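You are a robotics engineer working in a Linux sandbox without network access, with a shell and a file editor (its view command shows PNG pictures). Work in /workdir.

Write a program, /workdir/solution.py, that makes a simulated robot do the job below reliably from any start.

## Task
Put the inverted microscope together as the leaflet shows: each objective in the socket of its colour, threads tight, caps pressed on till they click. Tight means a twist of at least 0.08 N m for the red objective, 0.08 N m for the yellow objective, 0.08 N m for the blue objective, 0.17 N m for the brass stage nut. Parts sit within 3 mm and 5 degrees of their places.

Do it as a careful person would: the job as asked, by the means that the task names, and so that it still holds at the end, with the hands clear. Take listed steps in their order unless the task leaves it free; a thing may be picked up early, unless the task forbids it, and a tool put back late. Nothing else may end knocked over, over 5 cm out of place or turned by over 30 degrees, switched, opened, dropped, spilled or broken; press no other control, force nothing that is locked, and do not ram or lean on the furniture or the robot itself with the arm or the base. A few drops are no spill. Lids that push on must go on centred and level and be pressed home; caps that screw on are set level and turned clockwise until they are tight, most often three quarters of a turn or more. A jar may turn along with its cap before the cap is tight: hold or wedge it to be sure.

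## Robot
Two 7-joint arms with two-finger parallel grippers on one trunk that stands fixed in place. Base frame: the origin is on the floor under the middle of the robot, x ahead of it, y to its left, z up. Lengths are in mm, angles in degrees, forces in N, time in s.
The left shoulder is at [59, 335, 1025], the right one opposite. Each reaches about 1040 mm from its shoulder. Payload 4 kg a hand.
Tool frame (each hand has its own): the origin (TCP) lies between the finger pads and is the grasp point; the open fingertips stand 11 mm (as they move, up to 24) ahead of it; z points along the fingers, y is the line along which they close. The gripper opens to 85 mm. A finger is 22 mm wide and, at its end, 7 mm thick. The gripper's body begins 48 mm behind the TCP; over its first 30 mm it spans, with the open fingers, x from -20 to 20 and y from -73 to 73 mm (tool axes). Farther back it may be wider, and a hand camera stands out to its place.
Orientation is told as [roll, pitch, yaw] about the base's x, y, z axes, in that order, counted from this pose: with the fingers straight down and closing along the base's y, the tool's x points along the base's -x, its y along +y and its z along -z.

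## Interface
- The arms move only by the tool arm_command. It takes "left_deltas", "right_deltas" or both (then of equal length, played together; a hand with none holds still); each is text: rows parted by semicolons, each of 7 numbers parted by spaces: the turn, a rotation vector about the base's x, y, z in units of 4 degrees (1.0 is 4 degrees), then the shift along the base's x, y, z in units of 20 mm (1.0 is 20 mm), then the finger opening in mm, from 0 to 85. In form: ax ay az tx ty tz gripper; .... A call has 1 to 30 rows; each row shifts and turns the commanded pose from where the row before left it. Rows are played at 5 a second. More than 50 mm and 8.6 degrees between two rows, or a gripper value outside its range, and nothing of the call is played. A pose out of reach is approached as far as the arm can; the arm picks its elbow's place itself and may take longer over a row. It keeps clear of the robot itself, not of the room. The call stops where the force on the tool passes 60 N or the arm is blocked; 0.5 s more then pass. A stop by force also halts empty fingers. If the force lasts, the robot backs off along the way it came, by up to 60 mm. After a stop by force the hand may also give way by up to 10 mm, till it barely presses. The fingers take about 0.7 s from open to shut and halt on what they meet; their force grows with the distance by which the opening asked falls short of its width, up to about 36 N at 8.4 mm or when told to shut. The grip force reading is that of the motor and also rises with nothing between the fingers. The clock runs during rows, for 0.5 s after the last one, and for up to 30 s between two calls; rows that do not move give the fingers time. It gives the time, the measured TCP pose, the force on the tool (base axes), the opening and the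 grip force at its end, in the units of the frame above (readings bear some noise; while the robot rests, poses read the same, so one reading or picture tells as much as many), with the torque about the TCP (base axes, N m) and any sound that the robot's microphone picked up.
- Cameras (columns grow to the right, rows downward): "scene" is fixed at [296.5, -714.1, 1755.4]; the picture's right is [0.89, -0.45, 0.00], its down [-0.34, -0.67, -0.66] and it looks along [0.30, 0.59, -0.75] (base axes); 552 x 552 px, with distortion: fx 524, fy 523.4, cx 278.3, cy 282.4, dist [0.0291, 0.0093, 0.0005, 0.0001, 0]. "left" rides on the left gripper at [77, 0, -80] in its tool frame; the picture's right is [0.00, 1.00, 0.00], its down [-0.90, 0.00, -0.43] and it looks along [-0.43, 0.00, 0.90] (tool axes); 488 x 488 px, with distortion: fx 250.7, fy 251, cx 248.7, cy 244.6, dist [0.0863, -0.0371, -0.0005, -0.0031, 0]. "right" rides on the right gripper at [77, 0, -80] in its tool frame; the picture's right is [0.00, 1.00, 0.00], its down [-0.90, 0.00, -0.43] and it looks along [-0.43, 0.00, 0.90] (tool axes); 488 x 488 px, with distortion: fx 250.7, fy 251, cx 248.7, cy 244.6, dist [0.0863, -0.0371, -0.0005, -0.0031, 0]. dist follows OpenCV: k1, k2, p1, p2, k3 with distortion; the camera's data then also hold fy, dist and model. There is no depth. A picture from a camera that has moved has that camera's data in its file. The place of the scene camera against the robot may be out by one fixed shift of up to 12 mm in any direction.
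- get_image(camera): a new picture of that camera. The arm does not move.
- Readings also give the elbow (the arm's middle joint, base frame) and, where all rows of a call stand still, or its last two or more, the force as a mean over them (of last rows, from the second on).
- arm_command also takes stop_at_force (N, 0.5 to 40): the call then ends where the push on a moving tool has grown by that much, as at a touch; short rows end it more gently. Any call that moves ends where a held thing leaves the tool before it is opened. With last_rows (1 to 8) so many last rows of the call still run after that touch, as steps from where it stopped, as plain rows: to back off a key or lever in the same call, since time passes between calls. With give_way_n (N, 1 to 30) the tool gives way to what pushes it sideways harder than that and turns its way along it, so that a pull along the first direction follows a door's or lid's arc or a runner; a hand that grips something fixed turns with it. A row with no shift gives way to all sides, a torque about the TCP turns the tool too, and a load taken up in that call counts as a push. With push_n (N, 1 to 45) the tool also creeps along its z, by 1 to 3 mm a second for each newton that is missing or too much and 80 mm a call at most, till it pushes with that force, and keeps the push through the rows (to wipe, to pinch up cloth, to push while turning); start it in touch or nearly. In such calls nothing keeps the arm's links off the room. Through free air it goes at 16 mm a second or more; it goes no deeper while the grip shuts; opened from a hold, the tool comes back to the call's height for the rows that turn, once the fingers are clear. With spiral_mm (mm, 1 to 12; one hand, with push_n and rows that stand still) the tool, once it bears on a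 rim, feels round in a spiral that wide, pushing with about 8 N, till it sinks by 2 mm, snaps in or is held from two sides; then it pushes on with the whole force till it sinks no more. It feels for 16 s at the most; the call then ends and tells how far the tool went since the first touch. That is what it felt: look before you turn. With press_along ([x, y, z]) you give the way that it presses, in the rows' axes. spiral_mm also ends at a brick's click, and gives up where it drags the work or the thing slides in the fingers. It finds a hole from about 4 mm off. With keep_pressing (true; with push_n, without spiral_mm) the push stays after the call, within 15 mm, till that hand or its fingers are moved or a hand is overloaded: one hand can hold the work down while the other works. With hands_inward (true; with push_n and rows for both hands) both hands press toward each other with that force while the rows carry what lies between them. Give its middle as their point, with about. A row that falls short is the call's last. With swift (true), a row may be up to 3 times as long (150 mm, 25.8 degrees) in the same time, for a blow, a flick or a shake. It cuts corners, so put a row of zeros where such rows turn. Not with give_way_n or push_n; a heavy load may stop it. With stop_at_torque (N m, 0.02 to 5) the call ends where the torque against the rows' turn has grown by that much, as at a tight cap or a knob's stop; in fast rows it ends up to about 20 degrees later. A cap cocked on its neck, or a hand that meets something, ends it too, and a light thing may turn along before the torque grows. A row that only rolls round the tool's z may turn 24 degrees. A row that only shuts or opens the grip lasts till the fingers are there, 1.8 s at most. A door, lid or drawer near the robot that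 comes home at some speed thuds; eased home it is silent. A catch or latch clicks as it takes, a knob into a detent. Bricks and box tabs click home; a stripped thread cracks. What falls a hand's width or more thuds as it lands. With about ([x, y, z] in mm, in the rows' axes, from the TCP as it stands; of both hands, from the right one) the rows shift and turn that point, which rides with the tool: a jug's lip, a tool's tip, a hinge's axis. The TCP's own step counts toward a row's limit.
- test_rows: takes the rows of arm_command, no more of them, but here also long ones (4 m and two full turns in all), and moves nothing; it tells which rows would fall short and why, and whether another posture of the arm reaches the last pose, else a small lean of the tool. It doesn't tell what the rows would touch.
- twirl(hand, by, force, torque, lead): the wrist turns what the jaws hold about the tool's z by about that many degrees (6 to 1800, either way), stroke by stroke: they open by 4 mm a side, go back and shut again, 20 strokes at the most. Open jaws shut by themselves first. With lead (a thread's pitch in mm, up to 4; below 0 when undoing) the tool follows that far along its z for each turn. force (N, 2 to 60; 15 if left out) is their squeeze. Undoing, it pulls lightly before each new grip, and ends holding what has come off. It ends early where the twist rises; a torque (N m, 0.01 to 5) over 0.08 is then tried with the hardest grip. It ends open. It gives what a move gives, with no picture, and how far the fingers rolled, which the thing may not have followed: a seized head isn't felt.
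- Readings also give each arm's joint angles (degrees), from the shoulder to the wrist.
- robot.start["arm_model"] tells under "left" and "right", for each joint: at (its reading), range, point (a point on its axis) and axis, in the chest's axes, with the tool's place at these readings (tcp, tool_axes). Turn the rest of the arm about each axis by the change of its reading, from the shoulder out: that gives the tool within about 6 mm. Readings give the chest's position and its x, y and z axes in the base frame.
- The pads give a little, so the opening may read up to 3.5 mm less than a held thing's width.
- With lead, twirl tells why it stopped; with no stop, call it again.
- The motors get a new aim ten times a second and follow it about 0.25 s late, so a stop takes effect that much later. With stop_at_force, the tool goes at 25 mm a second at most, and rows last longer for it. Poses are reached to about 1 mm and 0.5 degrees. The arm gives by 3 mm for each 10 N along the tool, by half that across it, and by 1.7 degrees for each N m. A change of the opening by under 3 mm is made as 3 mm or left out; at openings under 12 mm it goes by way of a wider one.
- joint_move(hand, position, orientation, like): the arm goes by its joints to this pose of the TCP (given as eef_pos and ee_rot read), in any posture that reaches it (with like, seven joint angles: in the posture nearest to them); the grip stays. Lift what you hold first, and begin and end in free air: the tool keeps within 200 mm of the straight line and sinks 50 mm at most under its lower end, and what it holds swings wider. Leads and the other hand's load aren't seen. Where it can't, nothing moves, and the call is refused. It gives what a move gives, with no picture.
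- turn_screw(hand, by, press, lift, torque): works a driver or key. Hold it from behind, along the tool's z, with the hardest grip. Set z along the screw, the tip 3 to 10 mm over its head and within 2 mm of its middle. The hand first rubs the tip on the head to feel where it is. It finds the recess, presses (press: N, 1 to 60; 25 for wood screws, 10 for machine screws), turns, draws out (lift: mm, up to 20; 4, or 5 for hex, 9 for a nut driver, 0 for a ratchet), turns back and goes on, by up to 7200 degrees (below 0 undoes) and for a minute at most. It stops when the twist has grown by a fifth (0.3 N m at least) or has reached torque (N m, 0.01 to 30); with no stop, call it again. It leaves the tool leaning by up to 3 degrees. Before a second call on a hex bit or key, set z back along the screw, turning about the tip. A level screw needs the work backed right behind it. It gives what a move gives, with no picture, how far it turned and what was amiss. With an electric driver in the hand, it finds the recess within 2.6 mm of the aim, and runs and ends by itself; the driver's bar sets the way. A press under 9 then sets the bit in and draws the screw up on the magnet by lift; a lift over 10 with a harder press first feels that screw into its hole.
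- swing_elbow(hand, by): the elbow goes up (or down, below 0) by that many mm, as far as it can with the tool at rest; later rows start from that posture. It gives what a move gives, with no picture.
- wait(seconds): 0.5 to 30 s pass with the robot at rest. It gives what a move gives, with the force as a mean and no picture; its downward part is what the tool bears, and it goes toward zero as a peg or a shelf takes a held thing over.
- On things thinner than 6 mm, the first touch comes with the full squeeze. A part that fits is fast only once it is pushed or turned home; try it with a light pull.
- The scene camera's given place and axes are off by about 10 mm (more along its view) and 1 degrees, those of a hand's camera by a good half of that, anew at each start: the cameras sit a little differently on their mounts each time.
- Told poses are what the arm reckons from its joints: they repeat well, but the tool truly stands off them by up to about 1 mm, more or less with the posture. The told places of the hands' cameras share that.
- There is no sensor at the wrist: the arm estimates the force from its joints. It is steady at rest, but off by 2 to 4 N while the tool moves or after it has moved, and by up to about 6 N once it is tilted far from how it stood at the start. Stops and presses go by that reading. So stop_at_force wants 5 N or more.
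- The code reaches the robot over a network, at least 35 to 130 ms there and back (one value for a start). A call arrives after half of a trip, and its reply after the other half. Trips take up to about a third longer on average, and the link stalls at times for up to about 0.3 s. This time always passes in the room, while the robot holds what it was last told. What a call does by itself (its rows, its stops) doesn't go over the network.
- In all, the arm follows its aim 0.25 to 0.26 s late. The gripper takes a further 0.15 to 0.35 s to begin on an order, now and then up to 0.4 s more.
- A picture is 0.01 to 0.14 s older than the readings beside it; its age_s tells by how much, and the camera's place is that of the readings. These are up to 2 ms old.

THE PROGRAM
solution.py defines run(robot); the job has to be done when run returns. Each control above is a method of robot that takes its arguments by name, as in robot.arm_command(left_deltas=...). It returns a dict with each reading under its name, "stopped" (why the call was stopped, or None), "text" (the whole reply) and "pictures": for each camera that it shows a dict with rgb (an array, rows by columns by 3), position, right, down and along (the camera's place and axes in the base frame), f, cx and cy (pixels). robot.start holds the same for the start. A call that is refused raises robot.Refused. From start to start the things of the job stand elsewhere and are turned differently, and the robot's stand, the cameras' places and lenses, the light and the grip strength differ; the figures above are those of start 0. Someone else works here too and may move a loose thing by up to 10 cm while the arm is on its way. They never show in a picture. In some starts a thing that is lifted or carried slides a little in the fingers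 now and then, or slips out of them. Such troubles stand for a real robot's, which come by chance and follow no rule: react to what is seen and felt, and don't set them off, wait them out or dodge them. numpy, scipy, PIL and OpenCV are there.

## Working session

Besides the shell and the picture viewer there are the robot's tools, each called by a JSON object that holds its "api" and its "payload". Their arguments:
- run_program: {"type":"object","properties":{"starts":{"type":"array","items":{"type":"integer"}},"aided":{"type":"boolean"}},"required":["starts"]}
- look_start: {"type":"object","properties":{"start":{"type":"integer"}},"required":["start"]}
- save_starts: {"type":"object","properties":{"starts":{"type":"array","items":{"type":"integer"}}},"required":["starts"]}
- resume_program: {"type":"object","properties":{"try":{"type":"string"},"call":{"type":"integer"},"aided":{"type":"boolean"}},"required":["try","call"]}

Start 0 reads:
t: 0.0
left_eef_pos: [461.8, 582.9, 1182.2]
left_ee_rot: [0.0, 0.1, 0.0]
left_ft_force: [0.0, 0.0, 0.0]
left_wrist_torque: [0.0, 0.0, 0.0]
left_gripper_width: 85.2
left_finger_force: 0.0
left_joint angles: [-13.6, 25.7, 37.6, 51.6, -16.1, 106.9, -136.4]
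left_elbow: [239.0, 380.1, 1402.1]
right_eef_pos: [355.3, -292.5, 1183.0]
right_ee_rot: [0.1, -0.1, -0.1]
right_ft_force: [0.0, 0.0, 0.0]
right_wrist_torque: [0.0, 0.0, 0.0]
right_gripper_width: 85.2
right_finger_force: 0.2
right_joint angles: [108.5, -24.5, 65.6, 84.7, 23.0, 104.6, 141.1]
right_elbow: [121.9, -488.2, 1410.1]
chest position: [0.1, 0.1, 1024.7]
chest axes: [[1.0, 0.0, 0.0], [0.0, 1.0, 0.0], [0.0, 0.0, 1.0]]
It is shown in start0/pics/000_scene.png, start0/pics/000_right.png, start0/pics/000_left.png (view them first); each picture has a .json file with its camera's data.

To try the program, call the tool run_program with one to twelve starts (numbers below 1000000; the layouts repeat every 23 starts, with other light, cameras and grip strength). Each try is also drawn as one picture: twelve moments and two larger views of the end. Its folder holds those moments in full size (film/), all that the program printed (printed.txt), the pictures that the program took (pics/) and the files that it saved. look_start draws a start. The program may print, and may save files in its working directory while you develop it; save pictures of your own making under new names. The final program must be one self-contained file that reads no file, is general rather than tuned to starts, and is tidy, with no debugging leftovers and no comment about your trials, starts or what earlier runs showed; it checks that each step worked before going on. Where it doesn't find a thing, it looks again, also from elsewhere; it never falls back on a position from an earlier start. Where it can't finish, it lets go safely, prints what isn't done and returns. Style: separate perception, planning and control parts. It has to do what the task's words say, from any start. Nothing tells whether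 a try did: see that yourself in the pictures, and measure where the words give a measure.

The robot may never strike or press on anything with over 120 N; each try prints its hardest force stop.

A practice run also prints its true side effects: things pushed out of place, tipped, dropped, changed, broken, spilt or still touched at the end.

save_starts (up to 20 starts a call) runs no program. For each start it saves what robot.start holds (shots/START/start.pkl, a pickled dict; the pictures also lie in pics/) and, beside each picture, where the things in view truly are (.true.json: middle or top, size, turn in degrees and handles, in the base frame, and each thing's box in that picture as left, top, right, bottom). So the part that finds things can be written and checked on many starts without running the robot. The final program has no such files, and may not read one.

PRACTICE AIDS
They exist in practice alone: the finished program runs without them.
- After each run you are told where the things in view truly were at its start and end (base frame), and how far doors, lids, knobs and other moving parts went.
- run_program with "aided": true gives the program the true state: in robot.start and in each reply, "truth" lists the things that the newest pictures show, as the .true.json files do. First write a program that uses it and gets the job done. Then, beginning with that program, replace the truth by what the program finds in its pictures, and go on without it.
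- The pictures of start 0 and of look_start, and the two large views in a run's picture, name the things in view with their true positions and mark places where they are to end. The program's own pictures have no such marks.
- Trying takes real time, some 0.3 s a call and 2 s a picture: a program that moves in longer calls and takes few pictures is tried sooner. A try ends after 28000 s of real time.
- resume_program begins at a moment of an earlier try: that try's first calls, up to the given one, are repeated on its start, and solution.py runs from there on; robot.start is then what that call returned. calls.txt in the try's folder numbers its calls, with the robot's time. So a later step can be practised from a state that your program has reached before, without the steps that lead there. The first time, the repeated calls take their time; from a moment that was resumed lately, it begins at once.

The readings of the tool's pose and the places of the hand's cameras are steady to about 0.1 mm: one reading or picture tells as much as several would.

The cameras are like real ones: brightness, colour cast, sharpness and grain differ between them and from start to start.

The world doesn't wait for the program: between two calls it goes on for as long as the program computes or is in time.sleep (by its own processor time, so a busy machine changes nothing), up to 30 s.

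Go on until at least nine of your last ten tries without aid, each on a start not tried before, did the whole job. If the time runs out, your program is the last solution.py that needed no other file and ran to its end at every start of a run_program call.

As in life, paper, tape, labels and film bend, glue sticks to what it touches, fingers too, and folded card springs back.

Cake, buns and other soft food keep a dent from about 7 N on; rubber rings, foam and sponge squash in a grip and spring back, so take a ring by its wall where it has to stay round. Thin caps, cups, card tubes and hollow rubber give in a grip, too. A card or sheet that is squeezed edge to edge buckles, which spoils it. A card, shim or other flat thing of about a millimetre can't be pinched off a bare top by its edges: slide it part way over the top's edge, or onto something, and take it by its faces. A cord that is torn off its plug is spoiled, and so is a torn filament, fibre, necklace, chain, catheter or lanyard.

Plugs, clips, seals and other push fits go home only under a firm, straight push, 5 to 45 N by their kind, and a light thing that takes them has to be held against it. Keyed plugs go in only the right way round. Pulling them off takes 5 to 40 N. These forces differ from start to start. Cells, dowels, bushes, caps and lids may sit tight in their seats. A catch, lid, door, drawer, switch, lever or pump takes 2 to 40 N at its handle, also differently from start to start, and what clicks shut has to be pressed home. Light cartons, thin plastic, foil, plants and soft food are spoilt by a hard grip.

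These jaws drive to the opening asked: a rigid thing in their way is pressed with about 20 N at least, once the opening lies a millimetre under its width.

```bash
cd /workdir; ls -laR . | head -50; for f in start0/pics/*.json; do echo $f; cat $f; echo; done; nproc; free -g; python3 -V
```

```text
.:
total 16
drwxr-xr-x  4 agent agent 4096 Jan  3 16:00 .
drwxr-xr-x 22 root  root  4096 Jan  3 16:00 ..
drwxr-xr-x  2 agent agent 4096 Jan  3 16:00 pics
drwxr-xr-x  3 agent agent 4096 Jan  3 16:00 start0

./pics:
total 8
drwxr-xr-x 2 agent agent 4096 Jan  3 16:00 .
drwxr-xr-x 4 agent agent 4096 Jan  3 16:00 ..

./start0:
total 12
drwxr-xr-x 3 agent agent 4096 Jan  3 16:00 .
drwxr-xr-x 4 agent agent 4096 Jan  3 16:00 ..
drwxr-xr-x 2 agent agent 4096 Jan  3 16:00 pics

./start0/pics:
total 988
drwxr-xr-x 2 agent agent   4096 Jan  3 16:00 .
drwxr-xr-x 3 agent agent   4096 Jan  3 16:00 ..
-rw-r--r-- 1 agent agent    275 Jan  1  1970 000_left.json
-rw-r--r-- 1 agent agent 299926 Jan  1  1970 000_left.png
-rw-r--r-- 1 agent agent    274 Jan  1  1970 000_right.json
-rw-r--r-- 1 agent agent 284868 Jan  1  1970 000_right.png
-rw-r--r-- 1 agent agent    272 Jan  1  1970 000_scene.json
-rw-r--r-- 1 agent agent 401139 Jan  1  1970 000_scene.png
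start0/pics/000_left.json
{"position": [385.3, 581.9, 1263.0], "right": [0.0018, 1.0, -0.0012], "down": [0.9039, -0.0011, 0.4278], "along": [0.4278, -0.0019, -0.9039], "f": 250.7, "cx": 248.7, "cy": 244.6, "fy": 251.0, "dist": [0.0863, -0.0371, -0.0005, -0.0031, 0], "model": "radial", "age_s": 0.041}
start0/pics/000_right.json
{"position": [278.9, -291.2, 1262.1], "right": [0.0029, 1.0, 0.0002], "down": [0.9027, -0.0028, 0.4303], "along": [0.4303, -0.001, -0.9027], "f": 250.7, "cx": 248.7, "cy": 244.6, "fy": 251.0, "dist": [0.0863, -0.0371, -0.0005, -0.0031, 0], "model": "radial", "age_s": 0.043}
start0/pics/000_scene.json
{"position": [296.5, -714.1, 1755.4], "right": [0.891, -0.4541, 0.0], "down": [-0.3394, -0.666, -0.6643], "along": [0.3016, 0.5919, -0.7475], "f": 524.0, "cx": 278.3, "cy": 282.4, "fy": 523.4, "dist": [0.0291, 0.0093, 0.0005, 0.0001, 0], "model": "radial", "age_s": 0.041}
2
               total        used        free      shared  buff/cache   available
Mem:               3           0           3           0           0           3
Swap:              0           0           0
Python 3.13.15
```

View /workdir/start0/pics/000_scene.png

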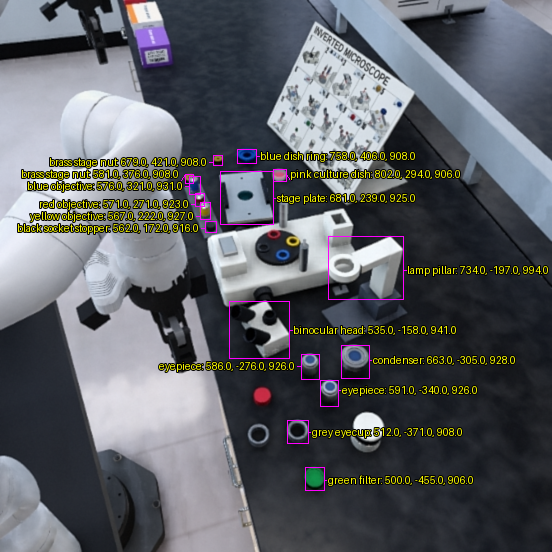

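View /workdir/start0/pics/000_right.png

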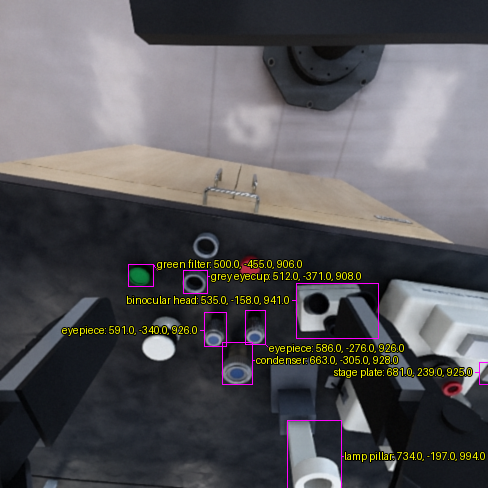

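View /workdir/start0/pics/000_left.png

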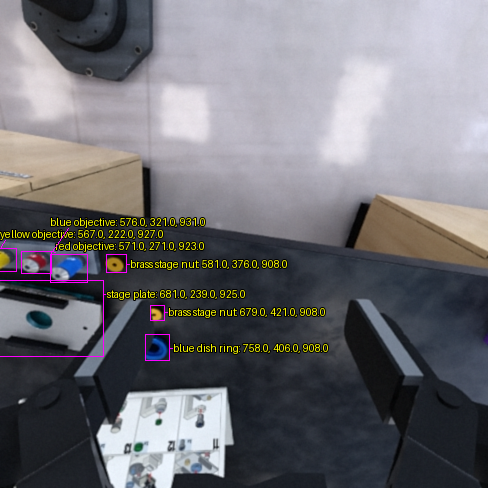

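{"api": "save_starts", "payload": {"starts": [0,1,2,3,4,5,6,7,8,9,10,11,12,13,14,15,16,17,18,19]}}

```text
shots/0: start.pkl, pics/000_scene.true.json, pics/000_right.true.json, pics/000_left.true.json
shots/1: start.pkl, pics/000_scene.true.json, pics/000_right.true.json, pics/000_left.true.json
shots/2: start.pkl, pics/000_scene.true.json, pics/000_right.true.json, pics/000_left.true.json
shots/3: start.pkl, pics/000_scene.true.json, pics/000_right.true.json, pics/000_left.true.json
shots/4: start.pkl, pics/000_scene.true.json, pics/000_right.true.json, pics/000_left.true.json
shots/5: start.pkl, pics/000_scene.true.json, pics/000_right.true.json, pics/000_left.true.json
shots/6: start.pkl, pics/000_scene.true.json, pics/000_right.true.json, pics/000_left.true.json
shots/7: start.pkl, pics/000_scene.true.json, pics/000_right.true.json, pics/000_left.true.json
shots/8: start.pkl, pics/000_scene.true.json, pics/000_right.true.json, pics/000_left.true.json
shots/9: start.pkl, pics/000_scene.true.json, pics/000_right.true.json, pics/000_left.true.json
shots/10: start.pkl, pics/000_scene.true.json, pics/000_right.true.json, pics/000_left.true.json
shots/11: start.pkl, pics/000_scene.true.json, pics/000_right.true.json, pics/000_left.true.json
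shots/12: start.pkl, pics/000_scene.true.json, pics/000_right.true.json, pics/000_left.true.json
shots/13: start.pkl, pics/000_scene.true.json, pics/000_right.true.json, pics/000_left.true.json
shots/14: start.pkl, pics/000_scene.true.json, pics/000_right.true.json, pics/000_left.true.json
shots/15: start.pkl, pics/000_scene.true.json, pics/000_right.true.json, pics/000_left.true.json
shots/16: start.pkl, pics/000_scene.true.json, pics/000_right.true.json, pics/000_left.true.json
shots/17: start.pkl, pics/000_scene.true.json, pics/000_right.true.json, pics/000_left.true.json
shots/18: start.pkl, pics/000_scene.true.json, pics/000_right.true.json, pics/000_left.true.json
shots/19: start.pkl, pics/000_scene.true.json, pics/000_right.true.json, pics/000_left.true.json
```

{"api": "look_start", "payload": {"start": 1}}

```text
t: 0.0
left_eef_pos: [364.6, 92.4, 1182.7]
left_ee_rot: [0.0, 0.0, 0.0]
left_ft_force: [0.0, 0.0, 0.0]
left_wrist_torque: [0.0, 0.0, 0.0]
left_gripper_width: 85.3
left_finger_force: 0.0
left_joint angles: [32.4, 10.8, -7.1, 69.5, 1.4, 99.8, 140.9]
left_elbow: [129.0, 293.0, 1437.9]
right_eef_pos: [300.0, -584.9, 1182.3]
right_ee_rot: [0.0, 0.0, 0.0]
right_ft_force: [0.0, 0.0, 0.0]
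right_wrist_torque: [0.0, 0.0, 0.0]
right_gripper_width: 85.3
right_finger_force: 0.1
right_joint angles: [-39.3, 5.2, 8.7, 76.1, -0.8, 98.8, -132.1]
right_elbow: [87.0, -359.0, 1444.1]
chest position: [-0.1, 0.0, 1024.8]
chest axes: [[1.0, 0.0, 0.0], [0.0, 1.0, 0.0], [0.0, 0.0, 1.0]]
pictures: runs/002_start1/pics/000_scene.png, runs/002_start1/pics/000_right.png, runs/002_start1/pics/000_left.png
```

```bash
cd /workdir; ls -R shots/0 runs | head -50; cat shots/0/pics/000_scene.true.json; python3 -c "
import pickle
d=pickle.load(open('shots/0/start.pkl','rb'))
for k,v in d.items():
    if k=='pictures':
        for c,p in v.items(): print(c,{a:(b if a!='rgb' else b.shape) for a,b in p.items()})
    else: print(k,repr(v))
"
```

```text
runs:
002_start1

runs/002_start1:
pics

runs/002_start1/pics:
000_left.json
000_left.png
000_right.json
000_right.png
000_scene.json
000_scene.png

shots/0:
pics
start.pkl

shots/0/pics:
000_left.json
000_left.png
000_left.true.json
000_right.json
000_right.png
000_right.true.json
000_scene.json
000_scene.png
000_scene.true.json
{"time_s": 0.0, "things": [{"name": "stage plate", "centre": [681.0, 239.0, 925.0], "size": [184.0, 110.0, 22.0], "yaw": -106.0, "tilt": 0, "foot_top_z": [914.0, 936.0], "box": [220, 171, 273, 224]}, {"name": "blue dish ring", "centre": [758.0, 406.0, 908.0], "size": [52.0, 52.0, 16.0], "yaw": -99.0, "tilt": 0, "foot_top_z": [900.0, 916.0], "box": [237, 149, 256, 163]}, {"name": "pink culture dish", "centre": [802.0, 294.0, 906.0], "size": [36.0, 36.0, 13.0], "yaw": -91.0, "tilt": 0, "foot_top_z": [900.0, 913.0], "box": [273, 169, 286, 181]}, {"name": "binocular head", "centre": [535.0, -158.0, 941.0], "size": [96.0, 87.0, 81.0], "yaw": -87.0, "tilt": 0, "foot_top_z": [900.0, 981.0], "box": [229, 301, 289, 358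]}, {"name": "eyepiece", "centre": [586.0, -276.0, 926.0], "size": [31.0, 31.0, 52.0], "yaw": -67.0, "tilt": 0, "foot_top_z": [900.0, 952.0], "box": [301, 354, 319, 379]}, {"name": "eyepiece", "centre": [591.0, -340.0, 926.0], "size": [31.0, 31.0, 52.0], "yaw": -80.0, "tilt": 0, "foot_top_z": [900.0, 952.0], "box": [320, 380, 338, 406]}, {"name": "lamp pillar", "centre": [734.0, -197.0, 994.0], "size": [56.0, 144.0, 179.0], "yaw": -87.0, "tilt": 1, "foot_top_z": [904.0, 1085.0], "box": [328, 236, 403, 299]}, {"name": "condenser", "centre": [663.0, -305.0, 928.0], "size": [50.0, 50.0, 56.0], "yaw": -88.0, "tilt": 0, "foot_top_z": [900.0, 956.0], "box": [341, 345, 369, 378]}, {"name": "green filter", "centre": [500.0, -455.0, 906.0], "size": [32.0, 32.0, 13.0], "yaw": -124.0, "tilt": 0, "foot_top_z": [900.0, 913.0], "box": [305, 467, 324, 490]}, {"name": "red objective", "centre": [571.0, 271.0, 923.0], "size": [24.0, 24.0, 32.0], "yaw": -95.0, "tilt": 0, "foot_top_z": [906.0, 939.0], "box": [195, 193, 204, 206]}, {"name": "yellow objective", "centre": [567.0, 222.0, 927.0], "size": [24.0, 24.0, 41.0], "yaw": -95.0, "tilt": 0, "foot_top_z": [906.0, 948.0], "box": [200, 202, 210, 219]}, {"name": "blue objective", "centre": [576.0, 321.0, 931.0], "size": [24.0, 24.0, 48.0], "yaw": -95.0, "tilt": 0, "foot_top_z": [906.0, 955.0], "box": [189, 176, 200, 194]}, {"name": "black socket stopper", "centre": [562.0, 172.0, 916.0], "size": [23.0, 23.0, 20.0], "yaw": -95.0, "tilt": 0, "foot_top_z": [906.0, 926.0], "box": [205, 221, 216, 232]}, {"name": "brass stage nut", "centre": [581.0, 376.0, 908.0], "size": [25.0, 25.0, 16.0], "yaw": -99.0, "tilt": 0, "foot_top_z": [900.0, 916.0], "box": [185, 174, 193, 183]}, {"name": "brass stage nut", "centre": [679.0, 421.0, 908.0], "size": [25.0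, 25.0, 16.0], "yaw": -106.0, "tilt": 0, "foot_top_z": [900.0, 916.0], "box": [213, 155, 222, 165]}, {"name": "grey eyecup", "centre": [512.0, -371.0, 908.0], "size": [35.0, 35.0, 15.0], "yaw": -91.0, "tilt": 0, "foot_top_z": [900.0, 915.0], "box": [287, 420, 308, 443]}]}stopped None
text 't: 0.0\nleft_eef_pos: [461.8, 582.9, 1182.2]\nleft_ee_rot: [0.0, 0.1, 0.0]\nleft_ft_force: [0.0, 0.0, 0.0]\nleft_wrist_torque: [0.0, 0.0, 0.0]\nleft_gripper_width: 85.2\nleft_finger_force: 0.0\nleft_joint angles: [-13.6, 25.7, 37.6, 51.6, -16.1, 106.9, -136.4]\nleft_elbow: [239.0, 380.1, 1402.1]\nright_eef_pos: [355.3, -292.5, 1183.0]\nright_ee_rot: [0.1, -0.1, -0.1]\nright_ft_force: [0.0, 0.0, 0.0]\nright_wrist_torque: [0.0, 0.0, 0.0]\nright_gripper_width: 85.2\nright_finger_force: 0.2\nright_joint angles: [108.5, -24.5, 65.6, 84.7, 23.0, 104.6, 141.1]\nright_elbow: [121.9, -488.2, 1410.1]\nchest position: [0.1, 0.1, 1024.7]\nchest axes: [[1.0, 0.0, 0.0], [0.0, 1.0, 0.0], [0.0, 0.0, 1.0]]'
t 0.0
left_eef_pos [461.8, 582.9, 1182.2]
left_ee_rot [0.0, 0.1, 0.0]
left_ft_force [0.0, 0.0, 0.0]
left_wrist_torque [0.0, 0.0, 0.0]
left_gripper_width 85.2
left_finger_force 0.0
left_joint angles [-13.6, 25.7, 37.6, 51.6, -16.1, 106.9, -136.4]
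left_elbow [239.0, 380.1, 1402.1]
right_eef_pos [355.3, -292.5, 1183.0]
right_ee_rot [0.1, -0.1, -0.1]
right_ft_force [0.0, 0.0, 0.0]
right_wrist_torque [0.0, 0.0, 0.0]
right_gripper_width 85.2
right_finger_force 0.2
right_joint angles [108.5, -24.5, 65.6, 84.7, 23.0, 104.6, 141.1]
right_elbow [121.9, -488.2, 1410.1]
chest position [0.1, 0.1, 1024.7]
chest axes [[1.0, 0.0, 0.0], [0.0, 1.0, 0.0], [0.0, 0.0, 1.0]]
scene {'position': array([ 296.5, -714.1, 1755.4]), 'right': array([ 0.891 , -0.4541,  0.    ]), 'down': array([-0.3394, -0.666 , -0.6643]), 'along': array([ 0.3016,  0.5919, -0.7475]), 'f': 524.0, 'cx': 278.3, 'cy': 282.4, 'fy': 523.4, 'dist': array([0.0291, 0.0093, 0.0005, 0.0001, 0.    ]), 'model': 'radial', 'age_s': 0.041, 'rgb': (552, 552, 3)}
right {'position': array([ 278.9, -291.2, 1262.1]), 'right': array([2.9e-03, 1.0e+00, 2.0e-04]), 'down': array([ 0.9027, -0.0028,  0.4303]), 'along': array([ 0.4303, -0.001 , -0.9027]), 'f': 250.7, 'cx': 248.7, 'cy': 244.6, 'fy': 251.0, 'dist': array([ 0.0863, -0.0371, -0.0005, -0.0031,  0.    ]), 'model': 'radial', 'age_s': 0.043, 'rgb': (488, 488, 3)}
left {'position': array([ 385.3,  581.9, 1263. ]), 'right': array([ 0.0018,  1.    , -0.0012]), 'down': array([ 0.9039, -0.0011,  0.4278]), 'along': array([ 0.4278, -0.0019, -0.9039]), 'f': 250.7, 'cx': 248.7, 'cy': 244.6, 'fy': 251.0, 'dist': array([ 0.0863, -0.0371, -0.0005, -0.0031,  0.    ]), 'model': 'radial', 'age_s': 0.041, 'rgb': (488, 488, 3)}
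arm_model {'left': {'at': [-13.55, 25.74, 37.61, 51.61, -16.06, 106.92, -136.42], 'range': [[-175.0, 175.0], [-126.0, 126.0], [-175.0, 175.0], [2.0, 145.0], [-175.0, 175.0], [-117.0, 117.0], [-175.0, 175.0]], 'point': [[60.0, 330.0, -128.4], [58.7, 335.2, 0.0], [146.1, 362.8, 189.5], [239.5, 380.2, 377.3], [388.7, 513.5, 436.0], [462.3, 583.2, 466.7], [462.2, 583.0, 299.2]], 'axis': [[0.0, 0.0, -1.0], [-0.2343, 0.9722, 0.0], [0.4222, 0.1018, 0.9008], [-0.7201, 0.6413, 0.2651], [0.6938, 0.6593, 0.2897], [-0.6889, 0.7248, 0.0003], [-0.0012, -0.0008, -1.0]], 'slides': [False, False, False, False, False, False, False], 'tcp': [462.0, 582.8, 157.2], 'tool_axes': [[-1.0, 0.0005, 0.0012], [0.0005, 1.0, -0.0008], [-0.0012, -0.0008, -1.0]]}, 'right': {'at': [108.5, -24.51, 65.61, 84.72, 23.01, 104.64, 141.09], 'range': [[-175.0, 175.0], [-126.0, 126.0], [-175.0, 175.0], [2.0, 145.0], [-175.0, 175.0], [-117.0, 117.0], [-175.0, 175.0]], 'point': [[60.0, -330.0, -128.4], [65.1, -328.3, 0.0], [98.8, -409.0, 191.4], [122.4, -487.7, 385.2], [275.2, -357.1, 440.7], [354.9, -292.7, 467.6], [355.0, -292.4, 300.2]], 'axis': [[0.0, 0.0, 1.0], [-0.9483, -0.3173, 0.0], [-0.1317, 0.3935, -0.9099], [-0.6546, 0.6547, 0.3779], [-0.7534, -0.6064, -0.2543], [-0.627, 0.779, -0.0001], [-0.0014, -0.0009, 1.0]], 'slides': [False, False, False, False, False, False, False], 'tcp': [355.2, -292.3, 158.1], 'tool_axes': [[-1.0, 0.0014, -0.0014], [0.0014, 1.0, 0.0009], [0.0014, 0.0009, -1.0]]}}
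```

View /workdir/runs/002_start1/pics/000_scene.png

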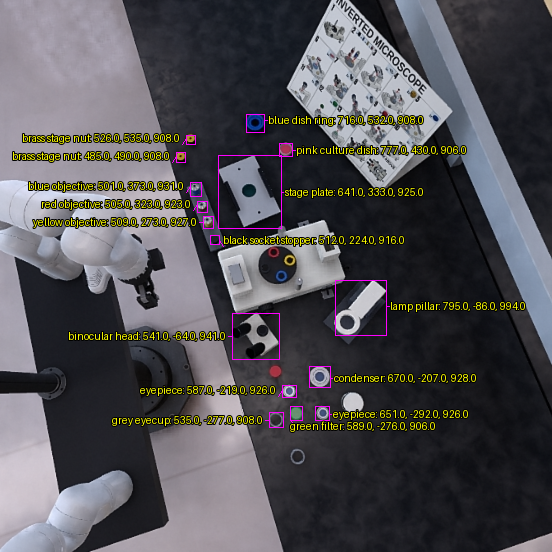

